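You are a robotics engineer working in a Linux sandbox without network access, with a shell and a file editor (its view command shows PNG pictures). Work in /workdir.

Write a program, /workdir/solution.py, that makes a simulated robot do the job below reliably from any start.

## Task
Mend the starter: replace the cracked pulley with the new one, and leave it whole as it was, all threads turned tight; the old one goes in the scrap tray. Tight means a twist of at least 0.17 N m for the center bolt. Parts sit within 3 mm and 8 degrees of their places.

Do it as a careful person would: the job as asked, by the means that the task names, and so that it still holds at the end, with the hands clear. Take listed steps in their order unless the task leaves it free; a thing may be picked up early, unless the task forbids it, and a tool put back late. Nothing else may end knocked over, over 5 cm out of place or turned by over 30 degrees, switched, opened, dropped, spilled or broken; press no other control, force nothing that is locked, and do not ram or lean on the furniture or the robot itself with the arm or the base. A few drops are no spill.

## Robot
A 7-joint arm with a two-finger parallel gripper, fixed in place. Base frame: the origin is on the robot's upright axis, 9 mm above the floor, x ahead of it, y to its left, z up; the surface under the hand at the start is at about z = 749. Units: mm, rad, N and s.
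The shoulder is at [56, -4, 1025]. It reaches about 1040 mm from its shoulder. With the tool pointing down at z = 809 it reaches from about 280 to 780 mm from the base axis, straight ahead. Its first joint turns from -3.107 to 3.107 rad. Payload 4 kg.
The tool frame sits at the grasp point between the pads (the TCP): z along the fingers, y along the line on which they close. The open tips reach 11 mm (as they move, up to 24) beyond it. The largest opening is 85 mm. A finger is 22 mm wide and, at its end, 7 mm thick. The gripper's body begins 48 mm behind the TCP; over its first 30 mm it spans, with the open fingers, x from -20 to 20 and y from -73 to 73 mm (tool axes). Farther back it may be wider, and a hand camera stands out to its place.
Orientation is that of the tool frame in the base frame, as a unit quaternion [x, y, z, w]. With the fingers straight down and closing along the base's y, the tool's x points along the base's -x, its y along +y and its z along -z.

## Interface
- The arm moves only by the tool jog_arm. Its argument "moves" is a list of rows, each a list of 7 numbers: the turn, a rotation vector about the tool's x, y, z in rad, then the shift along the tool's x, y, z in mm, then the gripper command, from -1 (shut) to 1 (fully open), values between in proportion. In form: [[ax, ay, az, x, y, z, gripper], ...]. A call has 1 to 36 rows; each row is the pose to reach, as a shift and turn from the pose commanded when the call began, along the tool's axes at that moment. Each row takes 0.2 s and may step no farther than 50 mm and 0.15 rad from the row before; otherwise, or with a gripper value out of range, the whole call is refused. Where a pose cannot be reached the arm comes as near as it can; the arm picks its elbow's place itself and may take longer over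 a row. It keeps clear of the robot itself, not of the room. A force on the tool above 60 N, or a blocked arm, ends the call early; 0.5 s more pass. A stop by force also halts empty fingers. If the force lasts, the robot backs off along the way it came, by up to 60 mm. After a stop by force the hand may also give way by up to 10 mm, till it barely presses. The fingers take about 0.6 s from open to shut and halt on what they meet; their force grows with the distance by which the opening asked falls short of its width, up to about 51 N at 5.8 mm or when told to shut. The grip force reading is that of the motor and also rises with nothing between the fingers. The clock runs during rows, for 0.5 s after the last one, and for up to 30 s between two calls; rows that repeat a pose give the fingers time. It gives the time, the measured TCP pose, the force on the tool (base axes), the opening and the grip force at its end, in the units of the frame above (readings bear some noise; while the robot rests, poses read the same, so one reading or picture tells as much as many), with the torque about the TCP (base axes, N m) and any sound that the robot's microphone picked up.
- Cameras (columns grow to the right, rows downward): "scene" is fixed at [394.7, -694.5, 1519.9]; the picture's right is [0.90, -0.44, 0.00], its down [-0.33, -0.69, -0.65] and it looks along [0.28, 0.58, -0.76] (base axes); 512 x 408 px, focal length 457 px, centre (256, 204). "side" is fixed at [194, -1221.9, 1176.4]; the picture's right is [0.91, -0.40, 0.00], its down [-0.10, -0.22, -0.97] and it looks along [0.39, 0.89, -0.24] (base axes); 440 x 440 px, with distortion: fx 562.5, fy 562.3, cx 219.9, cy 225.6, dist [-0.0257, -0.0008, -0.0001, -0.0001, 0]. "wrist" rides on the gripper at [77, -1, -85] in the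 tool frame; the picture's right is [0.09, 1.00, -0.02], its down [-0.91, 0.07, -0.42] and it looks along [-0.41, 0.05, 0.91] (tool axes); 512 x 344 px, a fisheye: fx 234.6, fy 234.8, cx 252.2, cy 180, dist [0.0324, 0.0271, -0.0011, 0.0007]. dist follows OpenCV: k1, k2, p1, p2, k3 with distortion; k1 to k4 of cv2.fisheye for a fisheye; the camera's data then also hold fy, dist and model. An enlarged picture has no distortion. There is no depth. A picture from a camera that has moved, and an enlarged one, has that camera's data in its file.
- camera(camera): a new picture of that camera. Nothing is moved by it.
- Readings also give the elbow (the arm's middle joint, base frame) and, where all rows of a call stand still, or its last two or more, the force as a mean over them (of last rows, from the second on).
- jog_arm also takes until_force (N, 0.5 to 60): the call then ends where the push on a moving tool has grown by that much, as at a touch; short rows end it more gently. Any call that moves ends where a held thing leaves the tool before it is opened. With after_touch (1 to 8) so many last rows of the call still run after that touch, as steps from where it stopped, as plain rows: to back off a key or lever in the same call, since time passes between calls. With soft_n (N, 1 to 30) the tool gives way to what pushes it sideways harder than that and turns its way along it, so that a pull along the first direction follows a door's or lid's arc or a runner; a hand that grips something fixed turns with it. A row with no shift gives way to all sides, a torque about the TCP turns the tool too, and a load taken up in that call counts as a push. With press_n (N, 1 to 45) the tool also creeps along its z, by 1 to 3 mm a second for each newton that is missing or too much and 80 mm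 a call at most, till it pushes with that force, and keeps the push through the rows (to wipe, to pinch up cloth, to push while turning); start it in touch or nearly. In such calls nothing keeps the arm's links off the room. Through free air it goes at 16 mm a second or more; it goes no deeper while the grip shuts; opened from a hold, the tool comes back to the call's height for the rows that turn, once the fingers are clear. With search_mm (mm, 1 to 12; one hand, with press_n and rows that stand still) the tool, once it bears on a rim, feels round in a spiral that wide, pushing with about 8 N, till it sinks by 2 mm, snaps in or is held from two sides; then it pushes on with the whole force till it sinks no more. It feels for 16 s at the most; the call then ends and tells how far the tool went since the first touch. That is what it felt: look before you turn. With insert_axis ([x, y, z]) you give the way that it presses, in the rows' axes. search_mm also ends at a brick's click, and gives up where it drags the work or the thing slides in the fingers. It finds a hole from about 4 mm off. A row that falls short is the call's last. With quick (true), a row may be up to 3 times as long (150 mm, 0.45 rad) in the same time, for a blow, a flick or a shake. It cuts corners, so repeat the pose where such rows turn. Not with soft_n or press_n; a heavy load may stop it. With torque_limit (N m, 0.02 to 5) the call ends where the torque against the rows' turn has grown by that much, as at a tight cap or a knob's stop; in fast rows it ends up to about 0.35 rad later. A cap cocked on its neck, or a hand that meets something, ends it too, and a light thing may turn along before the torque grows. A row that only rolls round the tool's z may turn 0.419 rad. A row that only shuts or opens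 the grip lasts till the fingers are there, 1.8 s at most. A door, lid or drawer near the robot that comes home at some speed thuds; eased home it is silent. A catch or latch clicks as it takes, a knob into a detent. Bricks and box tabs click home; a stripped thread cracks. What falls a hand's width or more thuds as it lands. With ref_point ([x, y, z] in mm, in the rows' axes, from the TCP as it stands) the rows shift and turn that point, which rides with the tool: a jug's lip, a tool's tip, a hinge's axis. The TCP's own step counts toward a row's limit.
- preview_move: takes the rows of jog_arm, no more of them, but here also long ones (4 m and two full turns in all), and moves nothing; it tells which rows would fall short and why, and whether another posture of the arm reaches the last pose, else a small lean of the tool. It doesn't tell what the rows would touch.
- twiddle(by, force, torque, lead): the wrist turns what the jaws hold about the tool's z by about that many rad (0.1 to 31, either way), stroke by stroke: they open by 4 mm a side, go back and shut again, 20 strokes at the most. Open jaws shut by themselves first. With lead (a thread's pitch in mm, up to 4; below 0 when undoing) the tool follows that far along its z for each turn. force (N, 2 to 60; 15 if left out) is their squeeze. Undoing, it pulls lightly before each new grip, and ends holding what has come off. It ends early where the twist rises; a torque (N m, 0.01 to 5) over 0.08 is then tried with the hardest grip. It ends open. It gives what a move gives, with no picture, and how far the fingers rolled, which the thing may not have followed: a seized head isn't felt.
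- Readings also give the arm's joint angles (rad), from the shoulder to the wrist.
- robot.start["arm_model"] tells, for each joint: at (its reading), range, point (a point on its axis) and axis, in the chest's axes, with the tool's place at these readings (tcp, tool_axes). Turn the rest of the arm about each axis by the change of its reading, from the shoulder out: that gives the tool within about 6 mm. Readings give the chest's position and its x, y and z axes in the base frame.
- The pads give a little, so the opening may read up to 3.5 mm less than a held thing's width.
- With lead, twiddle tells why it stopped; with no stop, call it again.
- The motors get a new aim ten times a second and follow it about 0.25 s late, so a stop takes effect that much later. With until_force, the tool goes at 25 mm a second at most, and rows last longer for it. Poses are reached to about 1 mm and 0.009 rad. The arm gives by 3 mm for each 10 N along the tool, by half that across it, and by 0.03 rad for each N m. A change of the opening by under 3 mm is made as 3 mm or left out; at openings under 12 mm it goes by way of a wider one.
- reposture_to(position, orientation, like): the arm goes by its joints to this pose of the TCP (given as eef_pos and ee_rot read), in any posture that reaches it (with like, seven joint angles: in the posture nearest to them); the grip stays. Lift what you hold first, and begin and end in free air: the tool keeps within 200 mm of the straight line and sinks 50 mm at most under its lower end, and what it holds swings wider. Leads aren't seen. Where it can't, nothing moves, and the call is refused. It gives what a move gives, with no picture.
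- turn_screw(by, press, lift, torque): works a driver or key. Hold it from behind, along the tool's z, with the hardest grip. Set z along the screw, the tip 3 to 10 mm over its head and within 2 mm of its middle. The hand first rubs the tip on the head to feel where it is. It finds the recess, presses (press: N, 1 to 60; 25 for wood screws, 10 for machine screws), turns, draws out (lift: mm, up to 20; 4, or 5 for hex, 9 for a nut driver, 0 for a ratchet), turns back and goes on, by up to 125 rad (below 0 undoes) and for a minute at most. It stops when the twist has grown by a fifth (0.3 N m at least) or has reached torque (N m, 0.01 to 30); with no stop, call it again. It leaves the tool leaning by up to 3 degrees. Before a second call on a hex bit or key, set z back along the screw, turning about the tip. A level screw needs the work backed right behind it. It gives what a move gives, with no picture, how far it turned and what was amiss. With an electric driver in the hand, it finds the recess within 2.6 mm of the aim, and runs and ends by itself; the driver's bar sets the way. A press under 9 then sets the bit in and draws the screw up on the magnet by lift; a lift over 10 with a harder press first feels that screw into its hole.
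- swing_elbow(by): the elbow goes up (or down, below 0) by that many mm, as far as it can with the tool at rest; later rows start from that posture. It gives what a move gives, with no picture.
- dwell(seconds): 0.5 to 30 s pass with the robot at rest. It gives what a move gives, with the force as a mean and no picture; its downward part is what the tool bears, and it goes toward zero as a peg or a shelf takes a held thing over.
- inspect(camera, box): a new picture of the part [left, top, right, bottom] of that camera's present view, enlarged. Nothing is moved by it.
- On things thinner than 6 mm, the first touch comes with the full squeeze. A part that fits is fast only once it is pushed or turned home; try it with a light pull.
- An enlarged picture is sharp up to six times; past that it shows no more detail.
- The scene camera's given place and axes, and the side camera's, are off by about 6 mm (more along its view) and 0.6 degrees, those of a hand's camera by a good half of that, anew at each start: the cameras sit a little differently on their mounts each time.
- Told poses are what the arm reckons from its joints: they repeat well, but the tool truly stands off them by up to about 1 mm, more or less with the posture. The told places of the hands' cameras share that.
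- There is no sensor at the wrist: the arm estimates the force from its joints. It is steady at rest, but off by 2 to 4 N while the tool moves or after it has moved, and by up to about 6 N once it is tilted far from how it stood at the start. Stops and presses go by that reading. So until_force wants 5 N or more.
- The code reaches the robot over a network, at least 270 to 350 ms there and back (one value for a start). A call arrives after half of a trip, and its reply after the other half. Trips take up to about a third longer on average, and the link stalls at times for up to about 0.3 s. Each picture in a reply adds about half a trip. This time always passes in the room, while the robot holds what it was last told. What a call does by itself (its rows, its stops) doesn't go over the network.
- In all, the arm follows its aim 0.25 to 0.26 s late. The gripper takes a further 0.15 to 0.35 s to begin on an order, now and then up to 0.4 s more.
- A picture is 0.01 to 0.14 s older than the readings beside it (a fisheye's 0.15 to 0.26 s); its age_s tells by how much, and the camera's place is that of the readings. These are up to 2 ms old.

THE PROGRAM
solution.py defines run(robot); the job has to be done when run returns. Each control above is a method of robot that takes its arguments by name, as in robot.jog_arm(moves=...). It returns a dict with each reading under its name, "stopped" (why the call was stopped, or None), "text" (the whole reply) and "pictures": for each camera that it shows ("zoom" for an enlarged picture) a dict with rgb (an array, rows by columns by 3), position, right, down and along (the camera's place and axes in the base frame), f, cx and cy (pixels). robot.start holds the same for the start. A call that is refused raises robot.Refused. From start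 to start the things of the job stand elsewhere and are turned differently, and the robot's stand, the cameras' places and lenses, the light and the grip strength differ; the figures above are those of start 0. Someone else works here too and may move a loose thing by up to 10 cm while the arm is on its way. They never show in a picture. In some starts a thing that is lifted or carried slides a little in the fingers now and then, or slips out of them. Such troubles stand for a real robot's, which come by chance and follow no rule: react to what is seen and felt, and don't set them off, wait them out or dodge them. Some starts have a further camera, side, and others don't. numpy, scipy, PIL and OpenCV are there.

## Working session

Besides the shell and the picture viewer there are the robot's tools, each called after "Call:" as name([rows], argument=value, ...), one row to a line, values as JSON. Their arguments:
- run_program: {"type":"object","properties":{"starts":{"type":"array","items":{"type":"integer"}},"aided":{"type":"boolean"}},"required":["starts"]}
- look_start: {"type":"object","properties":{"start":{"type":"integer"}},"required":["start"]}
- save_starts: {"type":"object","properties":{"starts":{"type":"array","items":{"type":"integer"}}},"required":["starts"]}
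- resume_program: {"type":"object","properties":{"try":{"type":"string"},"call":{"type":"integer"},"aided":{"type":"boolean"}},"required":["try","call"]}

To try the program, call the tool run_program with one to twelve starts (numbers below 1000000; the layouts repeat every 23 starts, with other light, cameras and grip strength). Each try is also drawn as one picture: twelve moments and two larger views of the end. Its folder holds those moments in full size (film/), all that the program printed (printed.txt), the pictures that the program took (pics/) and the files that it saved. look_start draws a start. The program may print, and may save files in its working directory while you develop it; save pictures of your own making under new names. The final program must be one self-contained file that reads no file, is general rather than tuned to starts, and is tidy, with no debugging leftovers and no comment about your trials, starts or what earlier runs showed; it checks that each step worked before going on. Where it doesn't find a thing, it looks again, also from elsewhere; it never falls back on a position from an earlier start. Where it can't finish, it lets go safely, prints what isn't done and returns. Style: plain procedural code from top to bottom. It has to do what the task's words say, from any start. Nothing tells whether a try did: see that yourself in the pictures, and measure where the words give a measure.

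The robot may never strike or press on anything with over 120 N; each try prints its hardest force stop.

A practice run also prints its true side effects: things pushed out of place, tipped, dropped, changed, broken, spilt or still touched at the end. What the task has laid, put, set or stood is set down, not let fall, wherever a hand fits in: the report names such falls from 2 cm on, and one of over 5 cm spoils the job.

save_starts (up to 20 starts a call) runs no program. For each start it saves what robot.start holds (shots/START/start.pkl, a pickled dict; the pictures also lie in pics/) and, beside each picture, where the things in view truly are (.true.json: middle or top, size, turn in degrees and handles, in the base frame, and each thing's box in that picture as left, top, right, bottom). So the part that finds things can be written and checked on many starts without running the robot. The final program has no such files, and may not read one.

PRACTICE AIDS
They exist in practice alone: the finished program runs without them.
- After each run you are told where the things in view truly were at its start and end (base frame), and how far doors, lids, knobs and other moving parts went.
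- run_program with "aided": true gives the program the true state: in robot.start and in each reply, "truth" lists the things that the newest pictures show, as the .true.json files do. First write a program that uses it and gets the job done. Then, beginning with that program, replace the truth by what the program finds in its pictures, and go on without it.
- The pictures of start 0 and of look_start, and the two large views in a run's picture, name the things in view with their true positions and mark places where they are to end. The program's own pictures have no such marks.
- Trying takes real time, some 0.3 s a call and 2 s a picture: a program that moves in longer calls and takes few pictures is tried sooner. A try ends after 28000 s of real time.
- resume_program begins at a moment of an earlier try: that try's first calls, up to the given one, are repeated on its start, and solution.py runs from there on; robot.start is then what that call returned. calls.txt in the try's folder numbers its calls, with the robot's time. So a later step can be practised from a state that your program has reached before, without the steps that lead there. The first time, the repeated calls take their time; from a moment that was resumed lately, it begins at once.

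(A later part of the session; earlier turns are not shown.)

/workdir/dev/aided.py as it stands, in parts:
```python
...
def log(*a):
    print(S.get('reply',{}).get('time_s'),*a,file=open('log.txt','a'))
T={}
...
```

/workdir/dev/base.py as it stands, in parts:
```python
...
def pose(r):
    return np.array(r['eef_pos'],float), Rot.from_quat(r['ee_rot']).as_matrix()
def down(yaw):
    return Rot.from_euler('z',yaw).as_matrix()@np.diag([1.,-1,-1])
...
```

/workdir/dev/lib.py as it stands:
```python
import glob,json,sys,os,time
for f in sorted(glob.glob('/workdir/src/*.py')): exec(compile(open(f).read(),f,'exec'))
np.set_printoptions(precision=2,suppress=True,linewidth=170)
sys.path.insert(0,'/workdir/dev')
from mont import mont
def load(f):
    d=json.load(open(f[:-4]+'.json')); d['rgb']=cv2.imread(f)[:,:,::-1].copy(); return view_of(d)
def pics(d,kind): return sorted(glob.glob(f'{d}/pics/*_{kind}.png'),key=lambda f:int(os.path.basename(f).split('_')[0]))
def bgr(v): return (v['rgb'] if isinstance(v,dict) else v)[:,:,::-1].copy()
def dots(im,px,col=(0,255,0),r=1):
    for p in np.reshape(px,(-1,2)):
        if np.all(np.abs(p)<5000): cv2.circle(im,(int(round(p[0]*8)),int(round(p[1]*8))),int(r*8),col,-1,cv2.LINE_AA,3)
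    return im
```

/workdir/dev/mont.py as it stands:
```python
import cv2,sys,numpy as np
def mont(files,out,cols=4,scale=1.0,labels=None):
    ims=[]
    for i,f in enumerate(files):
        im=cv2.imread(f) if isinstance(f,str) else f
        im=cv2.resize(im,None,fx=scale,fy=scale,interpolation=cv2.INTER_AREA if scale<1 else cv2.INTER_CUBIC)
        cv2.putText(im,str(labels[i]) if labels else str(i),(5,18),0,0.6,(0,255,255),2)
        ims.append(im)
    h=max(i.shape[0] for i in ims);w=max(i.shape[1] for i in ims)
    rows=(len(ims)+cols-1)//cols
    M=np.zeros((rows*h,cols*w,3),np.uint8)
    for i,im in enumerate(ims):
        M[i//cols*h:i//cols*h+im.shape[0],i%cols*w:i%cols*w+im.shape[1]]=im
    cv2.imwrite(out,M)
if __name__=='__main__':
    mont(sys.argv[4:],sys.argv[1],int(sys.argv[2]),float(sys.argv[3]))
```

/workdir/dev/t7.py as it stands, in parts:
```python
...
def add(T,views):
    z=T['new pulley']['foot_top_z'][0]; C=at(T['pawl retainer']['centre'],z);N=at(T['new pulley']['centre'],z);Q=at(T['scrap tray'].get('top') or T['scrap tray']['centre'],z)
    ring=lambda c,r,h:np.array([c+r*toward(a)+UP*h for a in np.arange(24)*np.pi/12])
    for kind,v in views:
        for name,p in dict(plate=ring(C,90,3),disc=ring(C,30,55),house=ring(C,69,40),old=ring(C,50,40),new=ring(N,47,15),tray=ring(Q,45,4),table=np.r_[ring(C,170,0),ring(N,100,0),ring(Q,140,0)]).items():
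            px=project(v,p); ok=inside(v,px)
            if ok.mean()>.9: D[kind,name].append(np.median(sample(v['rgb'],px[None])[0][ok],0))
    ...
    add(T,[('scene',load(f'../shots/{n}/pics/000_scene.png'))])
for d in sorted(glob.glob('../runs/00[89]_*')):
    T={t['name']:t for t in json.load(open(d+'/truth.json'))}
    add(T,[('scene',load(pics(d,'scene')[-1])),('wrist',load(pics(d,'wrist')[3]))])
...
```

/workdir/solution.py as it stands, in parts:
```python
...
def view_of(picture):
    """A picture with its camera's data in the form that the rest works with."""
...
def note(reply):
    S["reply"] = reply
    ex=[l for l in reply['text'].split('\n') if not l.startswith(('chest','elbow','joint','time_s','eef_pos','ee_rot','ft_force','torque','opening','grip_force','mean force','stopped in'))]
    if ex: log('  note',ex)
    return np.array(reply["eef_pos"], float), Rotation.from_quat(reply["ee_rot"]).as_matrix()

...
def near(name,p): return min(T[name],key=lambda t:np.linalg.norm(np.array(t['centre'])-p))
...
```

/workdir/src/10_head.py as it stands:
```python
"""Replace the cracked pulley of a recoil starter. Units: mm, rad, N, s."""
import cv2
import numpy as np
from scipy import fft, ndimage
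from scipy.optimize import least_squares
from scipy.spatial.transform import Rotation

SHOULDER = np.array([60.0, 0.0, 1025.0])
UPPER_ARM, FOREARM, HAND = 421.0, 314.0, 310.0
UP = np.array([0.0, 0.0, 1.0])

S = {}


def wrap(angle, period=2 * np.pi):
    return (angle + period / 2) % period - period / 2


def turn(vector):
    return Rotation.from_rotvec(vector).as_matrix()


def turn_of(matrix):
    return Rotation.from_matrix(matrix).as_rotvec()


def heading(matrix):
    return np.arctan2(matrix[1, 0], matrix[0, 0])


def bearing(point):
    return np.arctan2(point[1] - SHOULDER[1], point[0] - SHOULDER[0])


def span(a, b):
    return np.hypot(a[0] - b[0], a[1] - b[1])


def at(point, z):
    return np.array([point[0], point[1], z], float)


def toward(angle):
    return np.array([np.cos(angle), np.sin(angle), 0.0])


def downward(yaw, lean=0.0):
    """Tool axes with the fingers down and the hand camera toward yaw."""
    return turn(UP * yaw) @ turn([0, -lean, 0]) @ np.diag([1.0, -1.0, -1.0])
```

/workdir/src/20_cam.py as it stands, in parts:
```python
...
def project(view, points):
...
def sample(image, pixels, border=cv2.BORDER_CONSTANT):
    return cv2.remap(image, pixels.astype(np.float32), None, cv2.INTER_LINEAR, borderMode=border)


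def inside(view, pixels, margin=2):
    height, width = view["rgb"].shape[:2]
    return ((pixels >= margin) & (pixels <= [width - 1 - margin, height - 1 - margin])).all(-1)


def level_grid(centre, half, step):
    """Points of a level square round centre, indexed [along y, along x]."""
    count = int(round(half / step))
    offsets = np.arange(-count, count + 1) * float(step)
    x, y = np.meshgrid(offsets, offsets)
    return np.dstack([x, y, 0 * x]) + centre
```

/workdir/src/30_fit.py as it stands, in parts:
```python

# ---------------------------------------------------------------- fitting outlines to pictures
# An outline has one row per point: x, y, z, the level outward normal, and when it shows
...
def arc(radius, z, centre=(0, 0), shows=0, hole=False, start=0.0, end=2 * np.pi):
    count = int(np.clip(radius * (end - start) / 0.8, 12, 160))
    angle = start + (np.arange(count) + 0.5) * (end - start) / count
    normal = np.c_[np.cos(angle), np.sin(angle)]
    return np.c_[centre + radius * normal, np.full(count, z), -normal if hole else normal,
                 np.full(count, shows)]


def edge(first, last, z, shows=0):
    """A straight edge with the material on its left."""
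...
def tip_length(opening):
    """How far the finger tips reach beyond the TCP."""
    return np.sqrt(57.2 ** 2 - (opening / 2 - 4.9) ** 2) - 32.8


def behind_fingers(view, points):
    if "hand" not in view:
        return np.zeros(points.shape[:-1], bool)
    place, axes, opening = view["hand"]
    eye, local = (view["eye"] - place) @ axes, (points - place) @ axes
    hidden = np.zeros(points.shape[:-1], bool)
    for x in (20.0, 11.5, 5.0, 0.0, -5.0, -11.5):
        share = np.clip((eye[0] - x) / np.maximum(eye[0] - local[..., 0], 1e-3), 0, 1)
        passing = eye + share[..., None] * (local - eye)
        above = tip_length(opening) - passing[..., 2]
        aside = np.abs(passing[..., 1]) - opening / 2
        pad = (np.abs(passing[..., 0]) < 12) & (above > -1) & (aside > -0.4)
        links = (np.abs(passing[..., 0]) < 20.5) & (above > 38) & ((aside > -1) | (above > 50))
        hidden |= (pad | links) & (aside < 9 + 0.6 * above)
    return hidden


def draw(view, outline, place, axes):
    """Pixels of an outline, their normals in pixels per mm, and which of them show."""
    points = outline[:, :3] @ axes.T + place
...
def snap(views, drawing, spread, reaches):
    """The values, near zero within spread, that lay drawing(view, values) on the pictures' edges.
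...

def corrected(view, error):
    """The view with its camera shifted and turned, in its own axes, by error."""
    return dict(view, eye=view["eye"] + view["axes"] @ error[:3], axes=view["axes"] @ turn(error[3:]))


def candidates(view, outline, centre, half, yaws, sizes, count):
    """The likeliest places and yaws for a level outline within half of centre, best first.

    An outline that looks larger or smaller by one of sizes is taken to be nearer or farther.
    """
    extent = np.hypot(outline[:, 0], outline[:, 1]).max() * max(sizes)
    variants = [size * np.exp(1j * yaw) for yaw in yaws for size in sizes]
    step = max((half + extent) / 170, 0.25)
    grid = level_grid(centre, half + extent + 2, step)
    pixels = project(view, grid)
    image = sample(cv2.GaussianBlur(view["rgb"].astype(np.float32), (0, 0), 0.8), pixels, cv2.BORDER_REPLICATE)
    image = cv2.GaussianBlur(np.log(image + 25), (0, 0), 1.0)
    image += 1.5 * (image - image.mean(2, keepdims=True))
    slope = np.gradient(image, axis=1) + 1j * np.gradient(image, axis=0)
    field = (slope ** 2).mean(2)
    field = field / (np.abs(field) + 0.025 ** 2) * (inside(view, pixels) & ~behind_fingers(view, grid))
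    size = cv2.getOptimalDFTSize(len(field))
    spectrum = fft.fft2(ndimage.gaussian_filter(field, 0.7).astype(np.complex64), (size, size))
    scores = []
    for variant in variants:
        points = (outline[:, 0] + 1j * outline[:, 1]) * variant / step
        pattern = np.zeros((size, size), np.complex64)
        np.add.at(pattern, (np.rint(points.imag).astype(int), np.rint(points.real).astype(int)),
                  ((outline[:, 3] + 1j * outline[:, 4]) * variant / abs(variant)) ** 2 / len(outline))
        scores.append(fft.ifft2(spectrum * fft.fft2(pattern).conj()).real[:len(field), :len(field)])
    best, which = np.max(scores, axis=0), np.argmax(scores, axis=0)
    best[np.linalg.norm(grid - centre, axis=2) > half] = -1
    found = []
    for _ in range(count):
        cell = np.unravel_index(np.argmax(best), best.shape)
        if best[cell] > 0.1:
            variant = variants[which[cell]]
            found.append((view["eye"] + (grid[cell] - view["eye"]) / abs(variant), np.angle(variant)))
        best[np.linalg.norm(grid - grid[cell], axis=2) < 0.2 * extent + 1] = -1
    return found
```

```bash
cd /workdir && cat > src/40_map.py <<'EOF'


# ---------------------------------------------------------------- the bench by its colours

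def ramp(value, low, high):
    return np.clip((value - low) / (high - low), 0, 1).astype(np.float32)


def add_colours(view):
    """Gives the view, for each colour that matters, a picture of how much each pixel has of it."""
    hue, purity, light = cv2.split(cv2.cvtColor(view["rgb"].astype(np.float32) / 255, cv2.COLOR_RGB2HSV))
    hue, usual = wrap(hue, 360), np.percentile(light, 60)
    view["yellow"] = ramp(abs(hue - 48), 24, 16) * ramp(purity, 0.3, 0.5) * ramp(light / usual, 0.4, 0.7)
    view["red"] = ramp(abs(hue + 2), 28, 22) * ramp(purity, 0.4, 0.55) * ramp(light / usual, 0.25, 0.45)
    view["white"] = ramp(purity, 0.42, 0.3) * ramp(light / usual, 1.0, 1.4)
    view["dark"] = ramp(light / usual, 0.8, 0.45)
    view["brass"] = np.maximum(view["yellow"], ramp(light, 0.8, 0.95))
    view["not yellow"], view["not red"], view["not white"] = 1 - view["yellow"], 1 - view["red"], 1 - view["white"]
    return view


def ring_score(views, rings, grid):
    """How well the rings (colour, radius, height) round each point of grid show their colours."""
    step, score = grid[0, 1, 0] - grid[0, 0, 0], 1.0
    for colour, radius, height in rings:
        kernel = np.linalg.norm(level_grid(np.zeros(3), radius + step, step), axis=2)
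        kernel = ramp(abs(kernel - radius), step, 0)
        coloured, seen = 0.0, 0.0
        for view in views:
            pixels = project(view, grid + UP * height)
            shown = inside(view, pixels).astype(np.float32)
            coloured, seen = coloured + sample(view[colour], pixels) * shown, seen + shown
        score = score * cv2.filter2D(coloured, -1, kernel) / cv2.filter2D(seen + 0.3, -1, kernel)
    return score * (np.linalg.norm(grid[..., :2] - SHOULDER[:2], axis=2) < 900)


def best_places(score, grid, count):
    score, found = score.copy(), []
    for _ in range(count):
        cell = np.unravel_index(np.argmax(score), score.shape)
        found.append((score[cell], grid[cell]))
        score[np.linalg.norm(grid - grid[cell], axis=2) < 90] = 0
    return found


def spot_starter(views):
    """A score and the point of the bench under the starter: a brass disc in a black ring on yellow."""
    rings = [("brass", 30, 55), ("dark", 69, 38), ("yellow", 90, 3), ("not yellow", 160, 0)]
    found = []
    for z in range(550, 900, 15):
        grid = level_grid(at(SHOULDER, z), 850, 10)[:, 80:]
        found += best_places(ring_score(views, rings, grid), grid, 1)
    rough = max(found, key=lambda pair: pair[0])[1]
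    for rise in range(-21, 22, 3):
        grid = level_grid(rough + UP * rise, 200, 4)
        found += best_places(ring_score(views, rings, grid), grid, 1)
    return max(found, key=lambda pair: pair[0])


def bare_bench(view, starter):
    """Which pixels show the bench top itself: even, and of the hue that it has round the starter."""
    levels = np.log(cv2.GaussianBlur(view["rgb"].astype(np.float32), (0, 0), 1.0) + 8)
    light = levels.mean(2)
    tint = np.dstack([levels[..., 2] - levels[..., 0], 2 * (levels[..., 1] - light), light])
    pixels = project(view, level_grid(starter, 300, 15))
    samples = sample(tint, pixels)[inside(view, pixels)]
    if len(samples) < 200:
        return np.zeros_like(light)
    alike = np.abs(samples[:, None] - samples[::5]) @ [1, 1, 0.2] < 0.12
    unlike = tint - np.median(samples[alike[:, np.argmax(alike.sum(0))]], axis=0)
    uneven = cv2.morphologyEx(light, cv2.MORPH_GRADIENT, np.ones((3, 3)))
    bare = ((np.hypot(unlike[..., 0], unlike[..., 1]) < 0.17) & (unlike[..., 2] > -0.7)
            & (unlike[..., 2] < 0.45) & (uneven < 0.11))
    labels, _ = ndimage.label(ndimage.binary_opening(bare, iterations=2))
    return ((labels > 0) & (np.bincount(labels.ravel())[labels] > 500)).astype(np.float32)


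def carve_heights(views, starter, grid):
    """For each point of grid the most that anything standing there can be high."""
    heights, standing = np.zeros(grid.shape[:2]), np.ones(grid.shape[:2], bool)
    masks = [bare_bench(view, starter) for view in views]
    for height in range(5, 300, 10):
        for view, mask in zip(views, masks):
            standing &= sample(mask, project(view, grid + UP * height)) < 0.5
        heights[standing] = height + 5
    return heights
EOF
cd dev && cat > t8.py <<'EOF'
from lib import *
ims=[]
for d in sorted(glob.glob('../runs/00[89]_*')):
    TT=json.load(open(d+'/truth.json')); T={t['name']:t for t in TT}
    z=T['new pulley']['foot_top_z'][0]; C=at(T['pawl retainer']['centre'],z);N=at(T['new pulley']['centre'],z);Q=at(T['scrap tray'].get('top') or T['scrap tray']['centre'],z)
    w=pics(d,'wrist'); s=pics(d,'scene')
    t0=time.time()
    first=[add_colours(load(f)) for f in [s[0]]]
    s0,c0=spot_starter(first)
    views=[add_colours(load(f)) for f in [s[0]]+w[1:4]]
    s1,c1=spot_starter(views)
    grid=level_grid(c1,600,5)
    n=best_places(ring_score(views,[('white',47,15),('white',22,15),('not white',75,15),('not white',0,29)],grid),grid,2)
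    q=best_places(ring_score(views,[('red',25,4),('red',65,12),('not red',125,12)],grid),grid,2)
    H=carve_heights(views+[load(w[0])],c1,grid)
    print(d[-7:],'%.2f'%s0,(c0-C).round(),'%.2f'%s1,(c1-C).round(),'N %.2f %.2f'%(n[0][0],n[1][0]),(n[0][1]-N)[:2],'Q %.2f %.2f'%(q[0][0],q[1][0]),(q[0][1]-Q)[:2],round(time.time()-t0,1))
    im=cv2.applyColorMap(np.clip(H*0.85,0,255).astype(np.uint8),cv2.COLORMAP_TURBO); im=cv2.resize(im,None,fx=1.6,fy=1.6,interpolation=cv2.INTER_NEAREST)
    for t in TT:
        if 'centre' in t and t['size'][2]>40:
            p=((np.array(t['centre'][:2])-grid[0,0,:2])/5*1.6).astype(int); cv2.circle(im,tuple(map(int,p)),int(max(t['size'][:2])/10*1.6),(255,255,255),1); cv2.putText(im,t['name'][:5]+str(int(t['size'][2])),tuple(map(int,p+[-25,-15])),0,.4,(255,255,255),1)
    ims.append(im)
mont(ims,'a.png',5,1)
EOF
python3 t8.py
```

```text
_start1 0.25 [ 46.  63. -96.] 0.24 [  6.   5. -12.] N 0.38 0.17 [ 3. -4.] Q 0.77 0.10 [5. 5.] 2.4
start13 0.28 [  4.  -2. -19.] 0.48 [ 6.  0. -7.] N 0.46 0.16 [ 5. -6.] Q 0.77 0.18 [16.  2.] 2.4
_start9 0.26 [ 19.  27. -28.] 0.44 [ 3.  1. -4.] N 0.36 0.21 [0. 6.] Q 0.79 0.16 [ 3. 10.] 2.4
start25 0.28 [ 2.  9. 20.] 0.48 [-2. -5. -1.] N 0.46 0.13 [-3. -4.] Q 0.80 0.16 [ 7. -3.] 2.2
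start26 0.25 [ 11.  11. -28.] 0.50 [  1.  -5. -13.] N 0.63 0.17 [ 1. -6.] Q 0.76 0.13 [17.  8.] 2.2
start28 0.24 [ 5.  8. -5.] 0.46 [ 1.  4. -5.] N 0.52 0.17 [1. 6.] Q 0.50 0.09 [21. 13.] 2.3
start29 0.22 [ 12.   7. -21.] 0.55 [ 0. -5. -6.] N 0.24 0.17 [ 4. -5.] Q 0.80 0.16 [  0. -11.] 2.3
start30 0.23 [ 32.   4. -12.] 0.36 [  2.  -6. -18.] N 0.36 0.17 [-7. -9.] Q 0.70 0.14 [20.  0.] 2.3
start31 0.25 [  93.   52. -131.] 0.15 [ 5. -6.  1.] N 0.29 0.15 [-5. -6.] Q 0.75 0.11 [-5. -8.] 2.3
start33 0.27 [ 16. -38. -52.] 0.28 [  2.  -6. -10.] N 0.34 0.17 [ 2. -7.] Q 0.35 0.07 [  8. -13.] 2.4
start34 0.26 [ 6. -2. 14.] 0.46 [ 8.  2. -1.] N 0.47 0.19 [9. 7.] Q 0.80 0.17 [11.  0.] 2.3
start35 0.24 [ 18. -58. -60.] 0.24 [  8.  -6. -15.] N 0.25 0.15 [1. 5.] Q 0.80 0.55 [-1. -7.] 2.3
start40 0.27 [  4. -11. -14.] 0.53 [-4. -5. -5.] N 0.58 0.14 [-1. -1.] Q 0.62 0.15 [10.  0.] 2.3
start43 0.26 [-15.  14.  25.] 0.47 [-1.  0. -5.] N 0.63 0.04 [4. 1.] Q 0.78 0.16 [11. -6.] 2.3
start45 0.27 [  64. -161. -178.] 0.15 [ -8.  -1. -13.] N 0.16 0.16 [ 264. -136.] Q 0.77 0.13 [ 1. -9.] 2.2
```

View /workdir/dev/a.png

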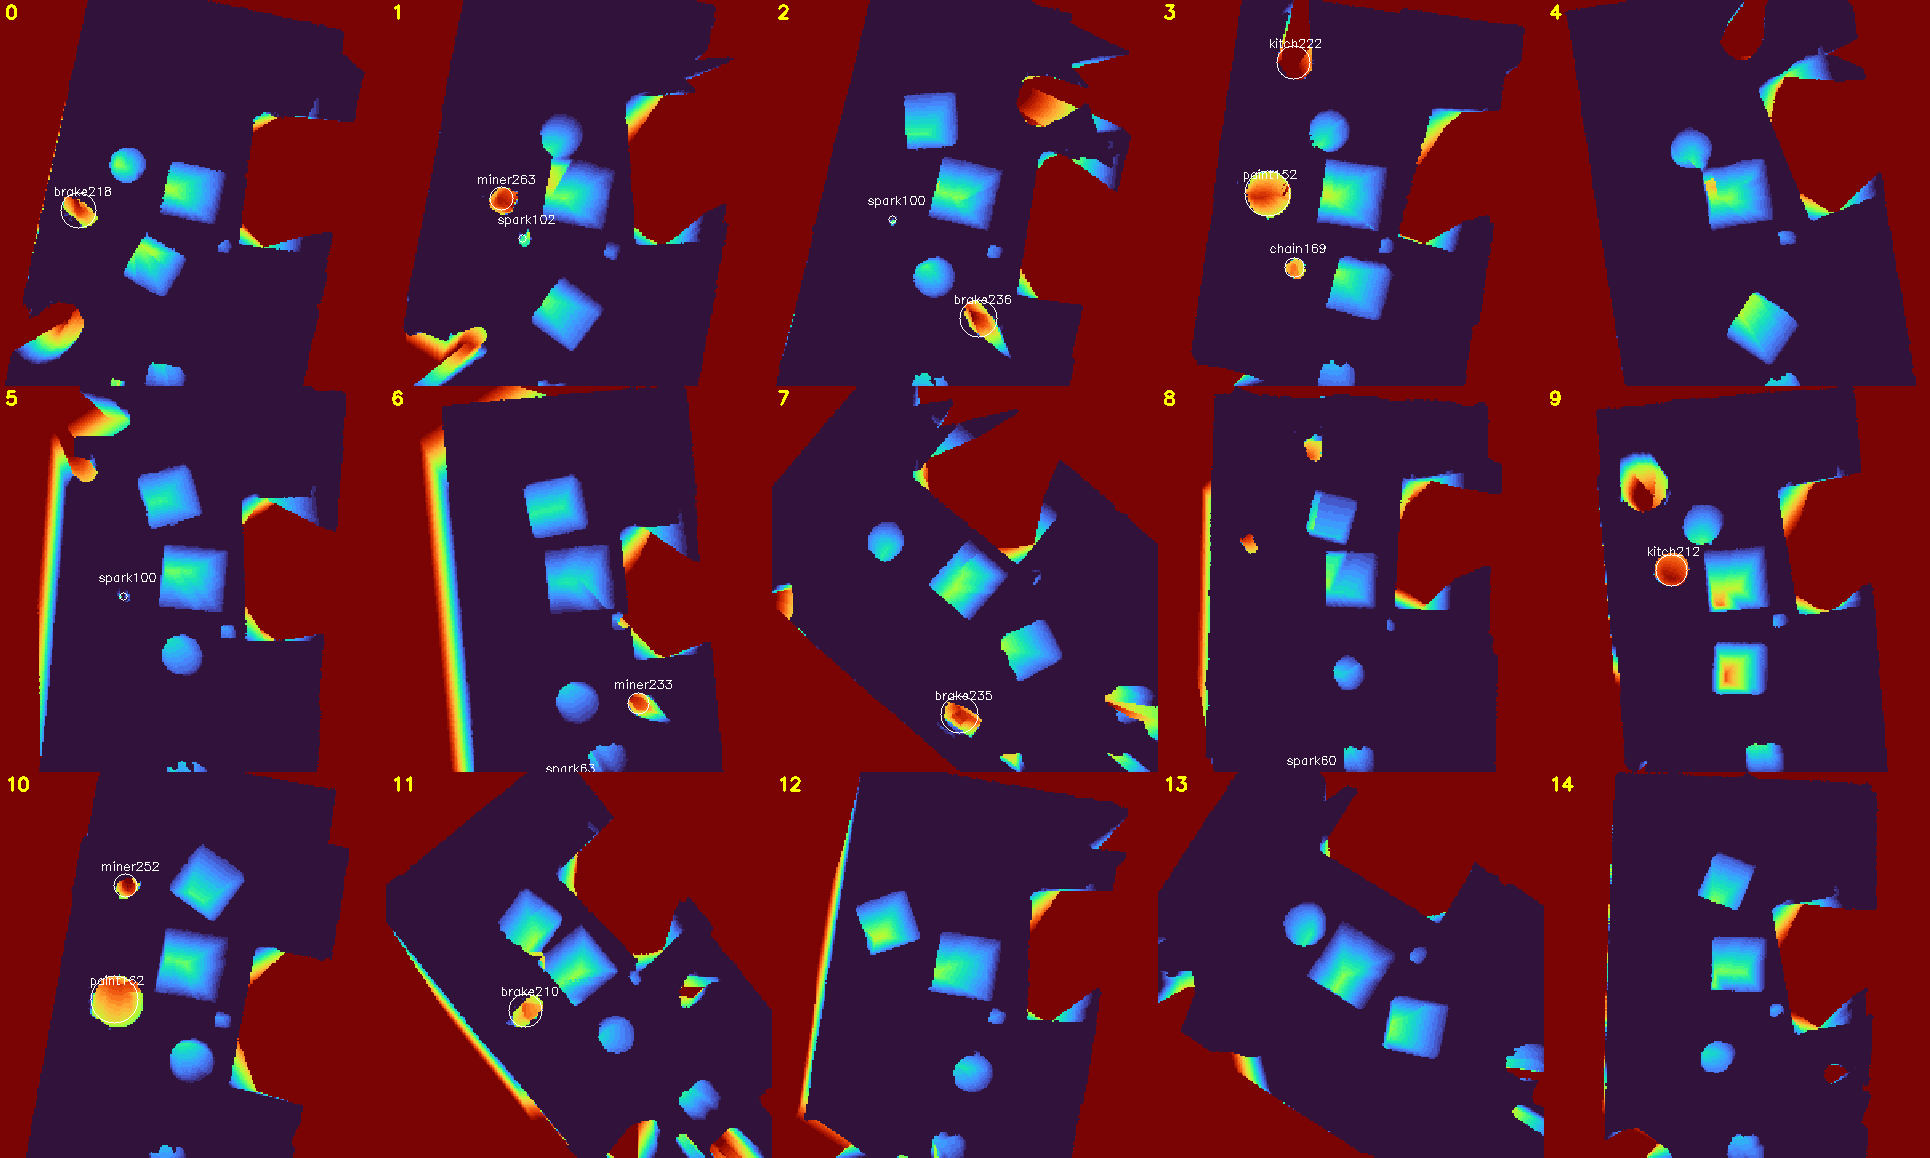

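```bash
cd /workdir/dev && cat > t9.py <<'EOF'
from lib import *
print([ (json.load(open(d+'/truth.json'))[0]['size'][0]) for d in sorted(glob.glob('../runs/00[89]_*'))])
for d in sorted(glob.glob('../runs/010_*')):
    L=[json.loads(l) for l in open(d+'/seen.json')]
    T={t['name']:t for l in L[::-1] for t in l['truth']}
    s=T['cracked pulley']['size'][0]/116
    o={l['tag']:l['opening'] for l in L if 'held' in l['tag']}
    print(d[-7:],round(s,3),{k[:-5]:round(v/s,1) for k,v in o.items()},T['center bolt']['size'],T['friction spring']['size'],T['starter pawl']['size'])
EOF
python3 t9.py; ls ../runs/007_start0/pics/*.png | wc -l; python3 mont.py a.png 8 0.45 ../runs/007_start0/pics/*zoom.png ../runs/005_start0/pics/*zoom.png; sed -n 1,14p ../runs/010_start4/log.txt | cut -c1-330
```

```text
[109.0, 122.0, 119.0, 124.0, 119.0, 121.0, 122.0, 116.0, 107.0, 116.0, 126.0, 112.0, 121.0, 126.0, 105.0]
_start0 1.026 {'ret': 35.4, 'spring': 21.3, 'old': 28.9, 'new': 28.9, 'pawl': 8.7} [18.0, 18.0, 26.0] [22.0, 22.0, 11.0] [13.0, 44.0, 11.0]
start14 1.009 {'ret': 35.7, 'spring': 21.4, 'old': 29.0, 'new': 29.0, 'pawl': 8.2} [18.0, 18.0, 25.0] [22.0, 22.0, 11.0] [12.0, 43.0, 11.0]
start15 1.069 {'ret': 35.7, 'spring': 21.5, 'old': 29.0, 'new': 29.0, 'pawl': 8.8} [19.0, 19.0, 27.0] [23.0, 23.0, 11.0] [13.0, 46.0, 11.0]
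start16 0.94 {'ret': 35.9, 'spring': 21.6, 'old': 28.9, 'new': 28.9, 'pawl': 8.4} [17.0, 17.0, 24.0] [20.0, 20.0, 10.0] [12.0, 40.0, 10.0]
start18 1.0 {'ret': 35.6, 'spring': 21.6, 'old': 28.8, 'new': 28.8, 'pawl': 8.4} [18.0, 18.0, 25.0] [22.0, 22.0, 11.0] [12.0, 43.0, 11.0]
start19 1.009 {'ret': 35.7, 'spring': 21.3, 'old': 29.0, 'new': 0.0, 'pawl': 8.3} [18.0, 18.0, 25.0] [22.0, 22.0, 11.0] [12.0, 43.0, 11.0]
start21 1.069 {'ret': 35.5, 'spring': 21.7, 'old': 28.8, 'new': 28.8, 'pawl': 8.6} [19.0, 19.0, 27.0] [23.0, 23.0, 11.0] [13.0, 46.0, 11.0]
_start4 0.94 {'ret': 35.3, 'spring': 21.3, 'old': 29.1, 'new': 29.1, 'pawl': 8.4} [17.0, 17.0, 24.0] [20.0, 20.0, 10.0] [12.0, 40.0, 10.0]
31
17.0 bolt [660.6, -102.4, 845.2] 29.7 [('pawl retai', [661.0, -103.0, 786.0], -94.0, 0), ('center bol', [661.0, -103.0, 789.0], -94.0, 0)]
96.8   note ['fingers rolled: -15.708', 'strokes: 6']
167.8   note ['fingers rolled: -12.566', 'strokes: 5']
237.2   note ['fingers rolled: -12.566', 'strokes: 5']
256.1   note ['fingers rolled: -3.142', 'strokes: 2', 'stopped: it has come off its thread and is still held']
258.8 SHORT [660.4, -103.4, 827.6] [-1.1, 1.1, 0.5] 14.3 stopped in row 9: the force on the tool changed by as much as was aske
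269.5 loose [661.5, -102.8, 850.4] 48.0 [('starter pa', [661.0, -135.0, 772.0], -94.0, 0), ('starter pa', [661.0, -70.0, 772.0], 86.0, 0), ('pawl retai', [661.0, -103.0, 786.0], -94.0, 0), ('center bol', [661.0, -103.0, 797.0], -95.0, 0), ('cracked pu', [661.0, -103.0, 766.0], -94.0, 0)]
277.6 ret held [661.5, -103.4, 836.1] 33.2 [('starter pa', [661.0, -135.0, 772.0], -94.0, 0), ('starter pa', [661.0, -70.0, 772.0], 86.0, 0), ('pawl retai', [661.0, -103.0, 816.0], -94.0, 0), ('center bol', [662.0, -103.0, 820.0], -95.0, 0), ('cracked pu', [661.0, -103.0, 766.0], -94.0, 0)]
284.9 ret held [490.1, -160.1, 779.5] 33.2 [('pawl retai', [490.0, -160.0, 760.0], -94.0, 0), ('center bol', [490.0, -160.0, 764.0], -96.0, 0)]
290.3 SHORT [490.5, -160.0, 755.9] [-0.7, 2.0, -0.5] 33.2 stopped in row 20: the force on the tool changed by as much as was ask
293.4 ret table [489.8, -160.4, 805.0] 55.7 [('pawl retai', [490.0, -160.0, 736.0], -94.0, 0), ('center bol', [490.0, -160.0, 741.0], -96.0, 0)]
299.4 open [660.8, -102.6, 839.7] 36.3 [('starter pa', [661.0, -135.0, 772.0], -94.0, 0), ('starter pa', [661.0, -70.0, 772.0], 86.0, 0), ('friction s', [661.0, -103.0, 784.0], -94.0, 0), ('cracked pu', [661.0, -103.0, 766.0], -94.0, 0)]
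299.4 spring post [660.8, -102.6, 839.7] 36.3 [('friction s', [661.0, -103.0, 784.0], -94.0, 0), ('cracked pu', [661.0, -103.0, 766.0], -94.0, 0)]
307.0 spring held [661.0, -103.6, 831.3] 20.0 [('friction s', [661.0, -103.0, 809.0], -94.0, 0)]
```

View /workdir/dev/a.png

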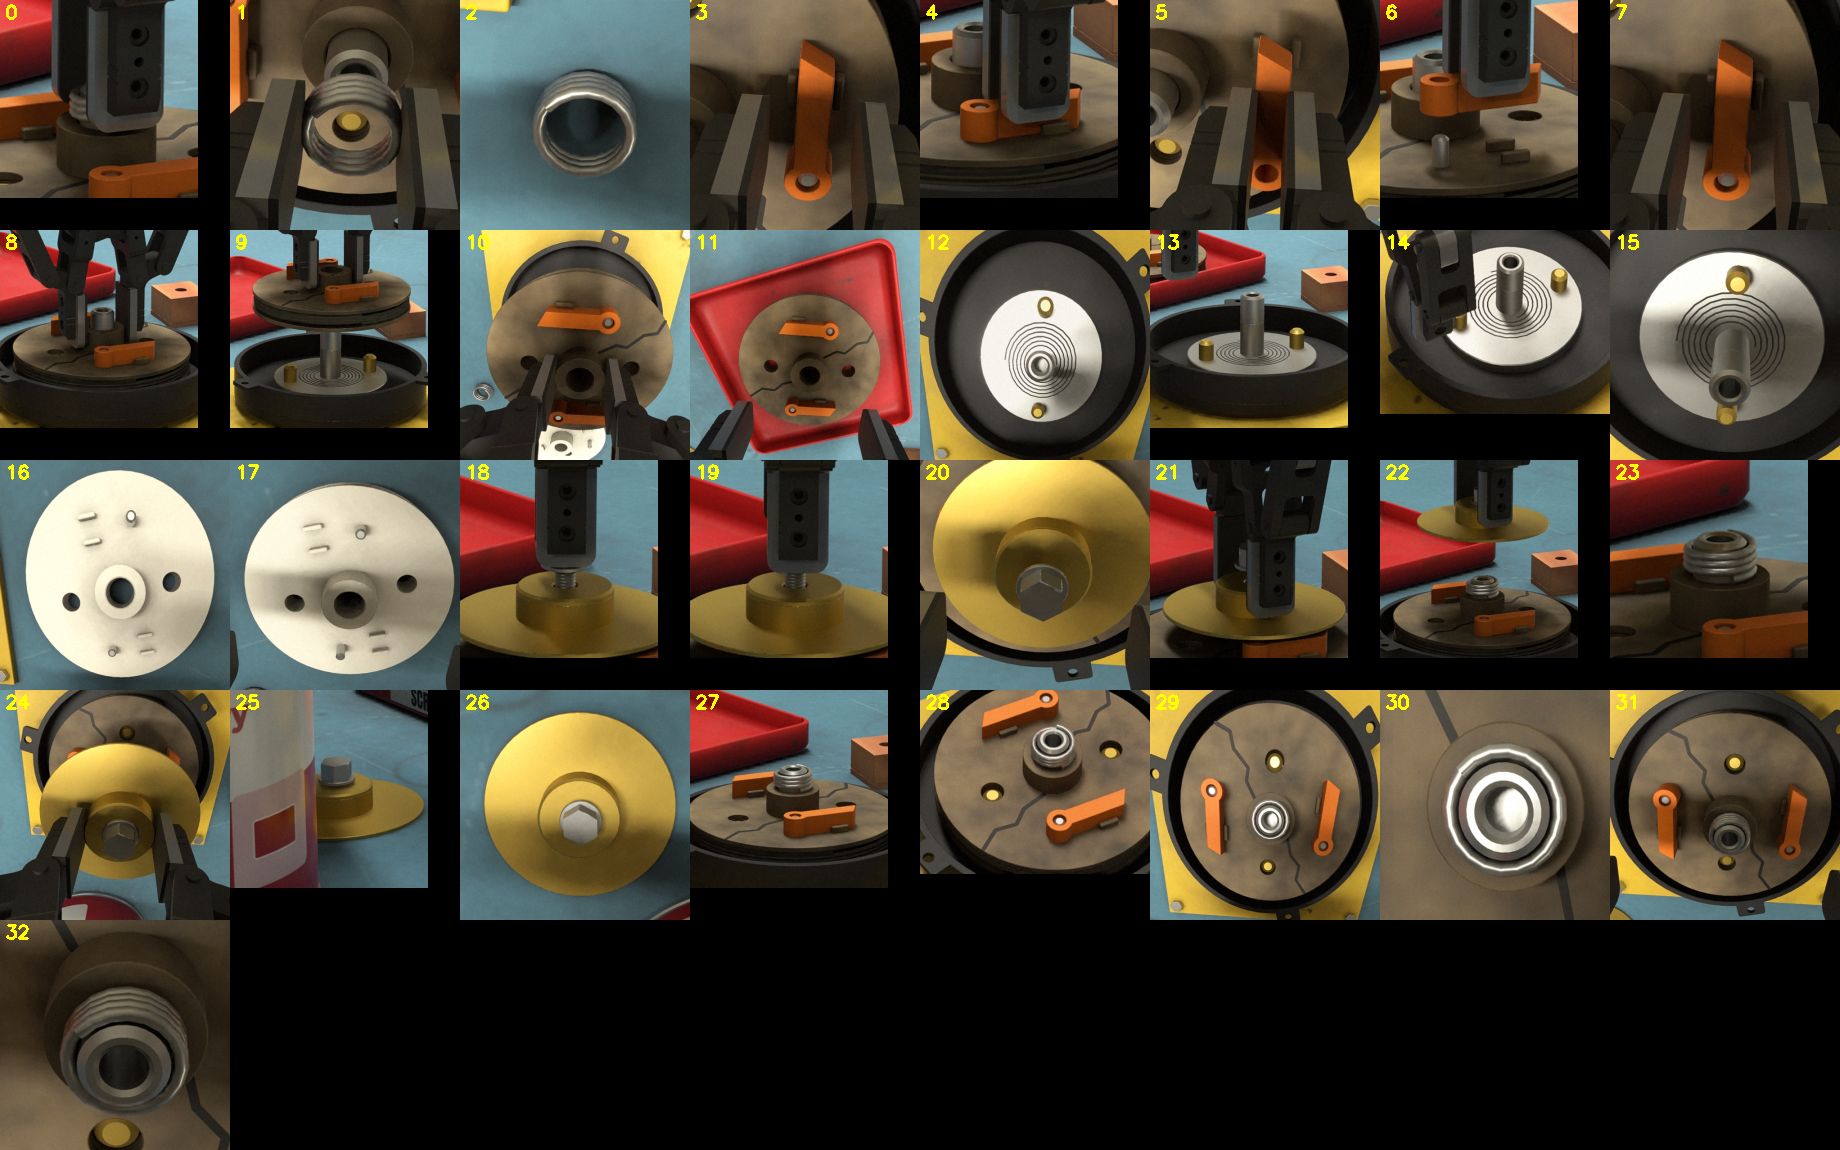

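```bash
cd /workdir && python3 - <<'EOF'
import re
p='src/30_fit.py'; t=open(p).read()
t=t[:t.index('def corrected(')]
t=t.replace('behind_fingers','behind_hand')
t=t.replace('''        hidden |= (pad | links) & (aside < 9 + 0.6 * above)
    return hidden
''','''        hidden |= (pad | links) & (aside < 9 + 0.6 * above)
    if view.get("load"):
        share = (tip_length(opening) + 10 - eye[2]) / np.maximum(local[..., 2:] - eye[2], 1e-3)
        hidden |= np.linalg.norm((eye + share * (local - eye))[..., :2], axis=-1) < view["load"] + 6
    return hidden
''')
t+='''def corrected(view, error):
    """A view of the hand camera, shifted and turned in the tool's axes by error."""
    axes = view["hand"][1]
    return dict(view, eye=view["eye"] + axes @ error[:3], axes=turn(axes @ error[3:]) @ view["axes"])


def edge_directions(view, grid):
    """The edges on a level grid as complex numbers: twice their normal's angle, and up to 1 long."""
    pixels = project(view, grid)
    stride = np.median(np.linalg.norm(np.diff(pixels, axis=0), axis=2))
    image = cv2.GaussianBlur(view["rgb"].astype(np.float32), (0, 0), max(0.8, 0.4 * stride))
    image = cv2.GaussianBlur(np.log(sample(image, pixels, cv2.BORDER_REPLICATE) + 25), (0, 0), 0.9)
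    image += 1.5 * (image - image.mean(2, keepdims=True))
    field = ((np.gradient(image, axis=1) + 1j * np.gradient(image, axis=0)) ** 2).mean(2)
    field = field / (np.abs(field) + 0.025 ** 2) * (inside(view, pixels) & ~behind_hand(view, grid))
    return ndimage.gaussian_filter(field, 0.7).astype(np.complex64)


def candidates(view, part, centre, half, depth, count):
    """The likeliest level poses of a part within half of centre and within depth of its height."""
    face = part["face"]
    step = max((half + part["radius"]) / 170, part["radius"] / 60, 0.25)
    grid = level_grid(centre + UP * face[0, 2], half + 1.2 * part["radius"] + 2, step)
    fineness = 1.5 * step / part["radius"]
    levels = round(depth / (view["eye"][2] - grid[0, 0, 2]) / fineness)
    variants = [(1 + fineness * level) * np.exp(1j * yaw) for level in range(-levels, levels + 1)
                for yaw in np.arange(0, part["period"] + 1e-6, 1.5 * fineness)]
    size = cv2.getOptimalDFTSize(len(grid))
    spectrum = fft.fft2(edge_directions(view, grid), (size, size))
    best, chosen = np.zeros(grid.shape[:2]), np.ones(grid.shape[:2], complex)
    for variant in variants:
        points = (face[:, 0] + 1j * face[:, 1]) * variant / step
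        pattern = np.zeros((size, size), np.complex64)
        np.add.at(pattern, (np.rint(points.imag).astype(int), np.rint(points.real).astype(int)),
                  ((face[:, 3] + 1j * face[:, 4]) * variant / abs(variant)) ** 2 / len(face))
        score = fft.ifft2(spectrum * fft.fft2(pattern).conj()).real[:len(grid), :len(grid)]
        chosen[score > best] = variant
        best = np.maximum(best, score)
    best[np.linalg.norm(grid[..., :2] - centre[:2], axis=2) > half] = 0
    found = []
    while len(found) < count and best.max() > 0.1:
        cell = np.unravel_index(np.argmax(best), best.shape)
        place = view["eye"] + (grid[cell] - view["eye"]) / abs(chosen[cell]) - UP * face[0, 2]
        found.append((place, turn(UP * np.angle(chosen[cell]))))
        best[np.linalg.norm(grid - grid[cell], axis=2) < 0.2 * part["radius"] + 0.05 * half] = 0
    return found


def fit_pose(view, part, place, axes, spread, frame):
    """The part's pose that suits the picture, and its support.

    It may differ from the given one by about spread: three shifts and three turns in the axes of frame.
    """
    lever = axes @ part["grip"]

    def posed(values):
        change = turn(frame @ values[3:])
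        return place + lever - change @ lever + frame @ values[:3], change @ axes

    first = float(np.clip(max(spread[:2]), 1, part["radius"] / 10))
    last = max(0.6, 2 * np.linalg.norm(place - view["eye"]) / view["f"][0])
    values, support = snap([view], lambda view, values: draw(view, part["outline"], *posed(values)),
                           spread, np.maximum([first, first, 0.6 * first, 0, 0], last))
    return *posed(values), support


def has_colour(view, part, place, axes):
    if part["colour"] not in view:
        add_colours(view)
    points = part["patches"] @ axes.T + place
    pixels = project(view, points)
    shown = inside(view, pixels) & ~behind_hand(view, points)
    return shown.any() and sample(view[part["colour"]], pixels[None])[0][shown].mean() > 0.5
'''
open(p,'w').write(t)

p='src/40_map.py'; t=open(p).read()
a=t.index('def add_colours'); b=t.index('def best_places')
t=t[:a]+'''def add_colours(view):
    """Gives the view, for each colour that matters, a picture of how much each pixel has of it."""
    hue, purity, light = cv2.split(cv2.cvtColor(view["rgb"].astype(np.float32) / 255, cv2.COLOR_RGB2HSV))
    hue, usual = wrap(hue, 360), np.percentile(light, 60)
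    view["yellow"] = ramp(abs(hue - 48), 24, 16) * ramp(purity, 0.3, 0.5) * ramp(light / usual, 0.4, 0.7)
    view["brass"] = np.maximum(ramp(abs(hue - 48), 26, 18) * ramp(purity, 0.3, 0.5), ramp(light, 0.75, 0.9))
    view["orange"] = ramp(abs(hue - 20), 22, 16) * ramp(purity, 0.45, 0.6)
    view["red"] = ramp(abs(hue + 2), 28, 22) * ramp(purity, 0.4, 0.55) * ramp(light / usual, 0.25, 0.45)
    view["white"] = ramp(purity, 0.42, 0.3) * ramp(light, min(usual, 0.4), min(1.4 * usual, 0.65))
    view["dark"] = ramp(light / usual, 0.8, 0.45)
    view["dull"] = ramp(purity, 0.8, 0.6)
    for colour in ("yellow", "red", "white"):
        view["not " + colour] = 1 - view[colour]
    return view


def ring_score(views, rings, grid, sizes):
    """How well the rings (colour, radius, height) round each point of grid show their colours."""
    step, scores = grid[0, 1, 0] - grid[0, 0, 0], np.ones((len(sizes), *grid.shape[:2]))
    for colour, radius, height in rings:
        coloured, seen = 0.0, 0.3
        for view in views:
            pixels = project(view, grid + UP * height)
            shown = inside(view, pixels).astype(np.float32)
            coloured, seen = coloured + sample(view[colour], pixels) * shown, seen + shown
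        for score, size in zip(scores, sizes):
            kernel = np.linalg.norm(level_grid(np.zeros(3), radius * size + step, step), axis=2)
            kernel = ramp(abs(kernel - radius * size), step, 0)
            score *= cv2.filter2D(coloured, -1, kernel) / cv2.filter2D(seen, -1, kernel)
    return scores.max(0) * (np.linalg.norm(grid[..., :2] - SHOULDER[:2], axis=2) < 900)


'''+t[b:]
a=t.index('def spot_starter'); b=t.index('def bare_bench')
t=t[:a]+'''def spot_starter(views):
    """A score, the point of the bench under the starter and its size: brass in black on yellow."""
    rings = [("brass", 30, 55), ("dark", 67, 33), ("yellow", 86, 3), ("not yellow", 155, 0)]
    found = []
    for z in range(520, 940, 15):
        grid = level_grid(at(SHOULDER, z), 850, 10)[:, 80:]
        found += best_places(ring_score(views, rings, grid, (0.92, 1.04)), grid, 1)
    rough, found = max(found, key=lambda entry: entry[0])[1], []
    for rise in range(-20, 21, 4):
        grid = level_grid(rough + UP * rise, 200, 4)
        for size in (0.86, 0.91, 0.96, 1.01, 1.06, 1.11):
            found.append((*best_places(ring_score(views, rings, grid, [size]), grid, 1)[0], size))
    return max(found, key=lambda entry: entry[0])


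'''+t[b:]
t=t.replace('''    return ((labels > 0) & (np.bincount(labels.ravel())[labels] > 500)).astype(np.float32)
''','''    bare = (labels > 0) & (np.bincount(labels.ravel())[labels] > 500)
    return ndimage.binary_erosion(bare, iterations=1 if "hand" in view else 6).astype(np.float32)
''')
t=t[:t.index('def carve_heights')]+'''def map_bench():
    """Notes how far each point of the bench is from anything at all, and from anything tall.

    A thing can be no higher than the lowest ray that passes over its foot and meets bare bench.
    """
    grid = level_grid(S["starter"], 700, 5)
    heights, standing = np.zeros(grid.shape[:2]), np.ones(grid.shape[:2], bool)
    masks = [bare_bench(view, S["starter"]) for view in S["survey"]]
    for height in range(5, 300, 10):
        for view, mask in zip(S["survey"], masks):
            standing &= sample(mask, project(view, grid + UP * height)) < 0.5
        heights[standing] = height + 5
    tall = heights > 65
    flat_things = [(S[name]["place"], S[name]["radius"]) for name in ("new pulley", "tray") if "place" in S[name]]
    for place, radius in flat_things + [(S["starter"], 138 * S["size"])]:
        tall &= heights > 4.5 * (radius + 35 - np.linalg.norm(grid[..., :2] - place[:2], axis=2))
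    S["grid"], S["to anything"] = grid, 5 * ndimage.distance_transform_edt(heights == 0)
    S["to tall"] = 5 * (ndimage.distance_transform_edt(~tall) - ndimage.distance_transform_edt(tall))
    log_map(heights, tall)


def room_at(points):
    """How far these points are, along the bench, from anything tall."""
    cells = (np.reshape(points, (-1, 3)) - S["grid"][0, 0])[:, 1::-1].T / 5
    return ndimage.map_coordinates(S["to tall"], cells, order=1, mode="nearest")
'''
open(p,'w').write(t)
EOF
cat > src/50_parts.py <<'EOF'


# ---------------------------------------------------------------- the parts
# A part's origin is the middle of its underside. Its face is the level piece of its outline that a search
# looks for, period the turn after which it looks the same, grip the point for the finger tips, width what
# they hold there, play how much wider they open, and grip_yaws the ways the hand may stand to it.

def describe(name, face, more, colour, patches, period, **rest):
    face = np.vstack(face)
    S.setdefault(name, {"name": name}).update(
        face=face, outline=np.vstack([face, *more]), radius=np.hypot(face[:, 0], face[:, 1]).max(),
        colour=colour, patches=patches[:, :3], period=period, **rest)


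def describe_parts():
    """The shapes of the parts, for a starter s times as wide and h times as high as the usual one."""
    s, h = S["size"], S["height"]
    describe("retainer", [arc(42.5 * s, 1.5 * h, shows=-1), arc(42.5 * s, 0.3 * h, shows=1)], [],
             "brass", arc(38 * s, 1.8 * h), 0,
             grip=UP * (1.8 * h + 2), width=35.6 * s, play=14, grip_yaws=ANY_YAW)
    describe("spring", [arc(10.7 * s, 8.8 * h, shows=-1), arc(8.3 * s, 8.8 * h, shows=-1, hole=True)],
             [arc(10.7 * s, 2.2 * h, shows=1), arc(8.3 * s, 2.2 * h, shows=1, hole=True)],
             "dull", arc(9.5 * s, 10 * h), 0,
             grip=UP * 2.5, width=21.5 * s, play=12, grip_yaws=ANY_YAW)
    pegs = [(0, 32 * s), (0, -32 * s)]
    for name, colour in (("old pulley", "dull"), ("new pulley", "white")):
        describe(name, [arc(58 * s, 16 * h)] + [arc(5.6 * s, 16 * h, peg, hole=True) for peg in pegs],
                 [arc(8 * s, 30 * h, hole=True)], colour, arc(51 * s, 16 * h), np.pi,
                 grip=UP * (16 * h + 3.5), width=29 * s, play=11, grip_yaws=ANY_YAW)
    corners = np.array([(4.25, -10.5), (4.25, 17.3), (-4.25, 21.6), (-4.25, -10.5)]) * s
    top, foot = ([arc(6.15 * s, z, (0, -15 * s), shows, start=2.4, end=7.0)]
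                 + [edge(corners[k], corners[k + 1], z, shows) for k in range(3)]
                 for z, shows in ((11 * h, -1), (0, 1)))
    for name in ("first pawl", "second pawl"):
        describe(name, top + [arc(3.2 * s, 11 * h, (0, -15 * s), hole=True)], foot,
                 "orange", edge((0, -12 * s), (0, 20 * s), 11 * h), 2 * np.pi,
                 grip=np.array([0, 4 * s, 5.5 * h]), width=8.5 * s, play=6, grip_yaws=[-np.pi / 2, np.pi / 2])
    describe("empty housing", [arc(40 * s, 0)], [arc(4.6 * s, 7 * h, peg) for peg in pegs],
             "dull", arc(26 * s, 0), 0)
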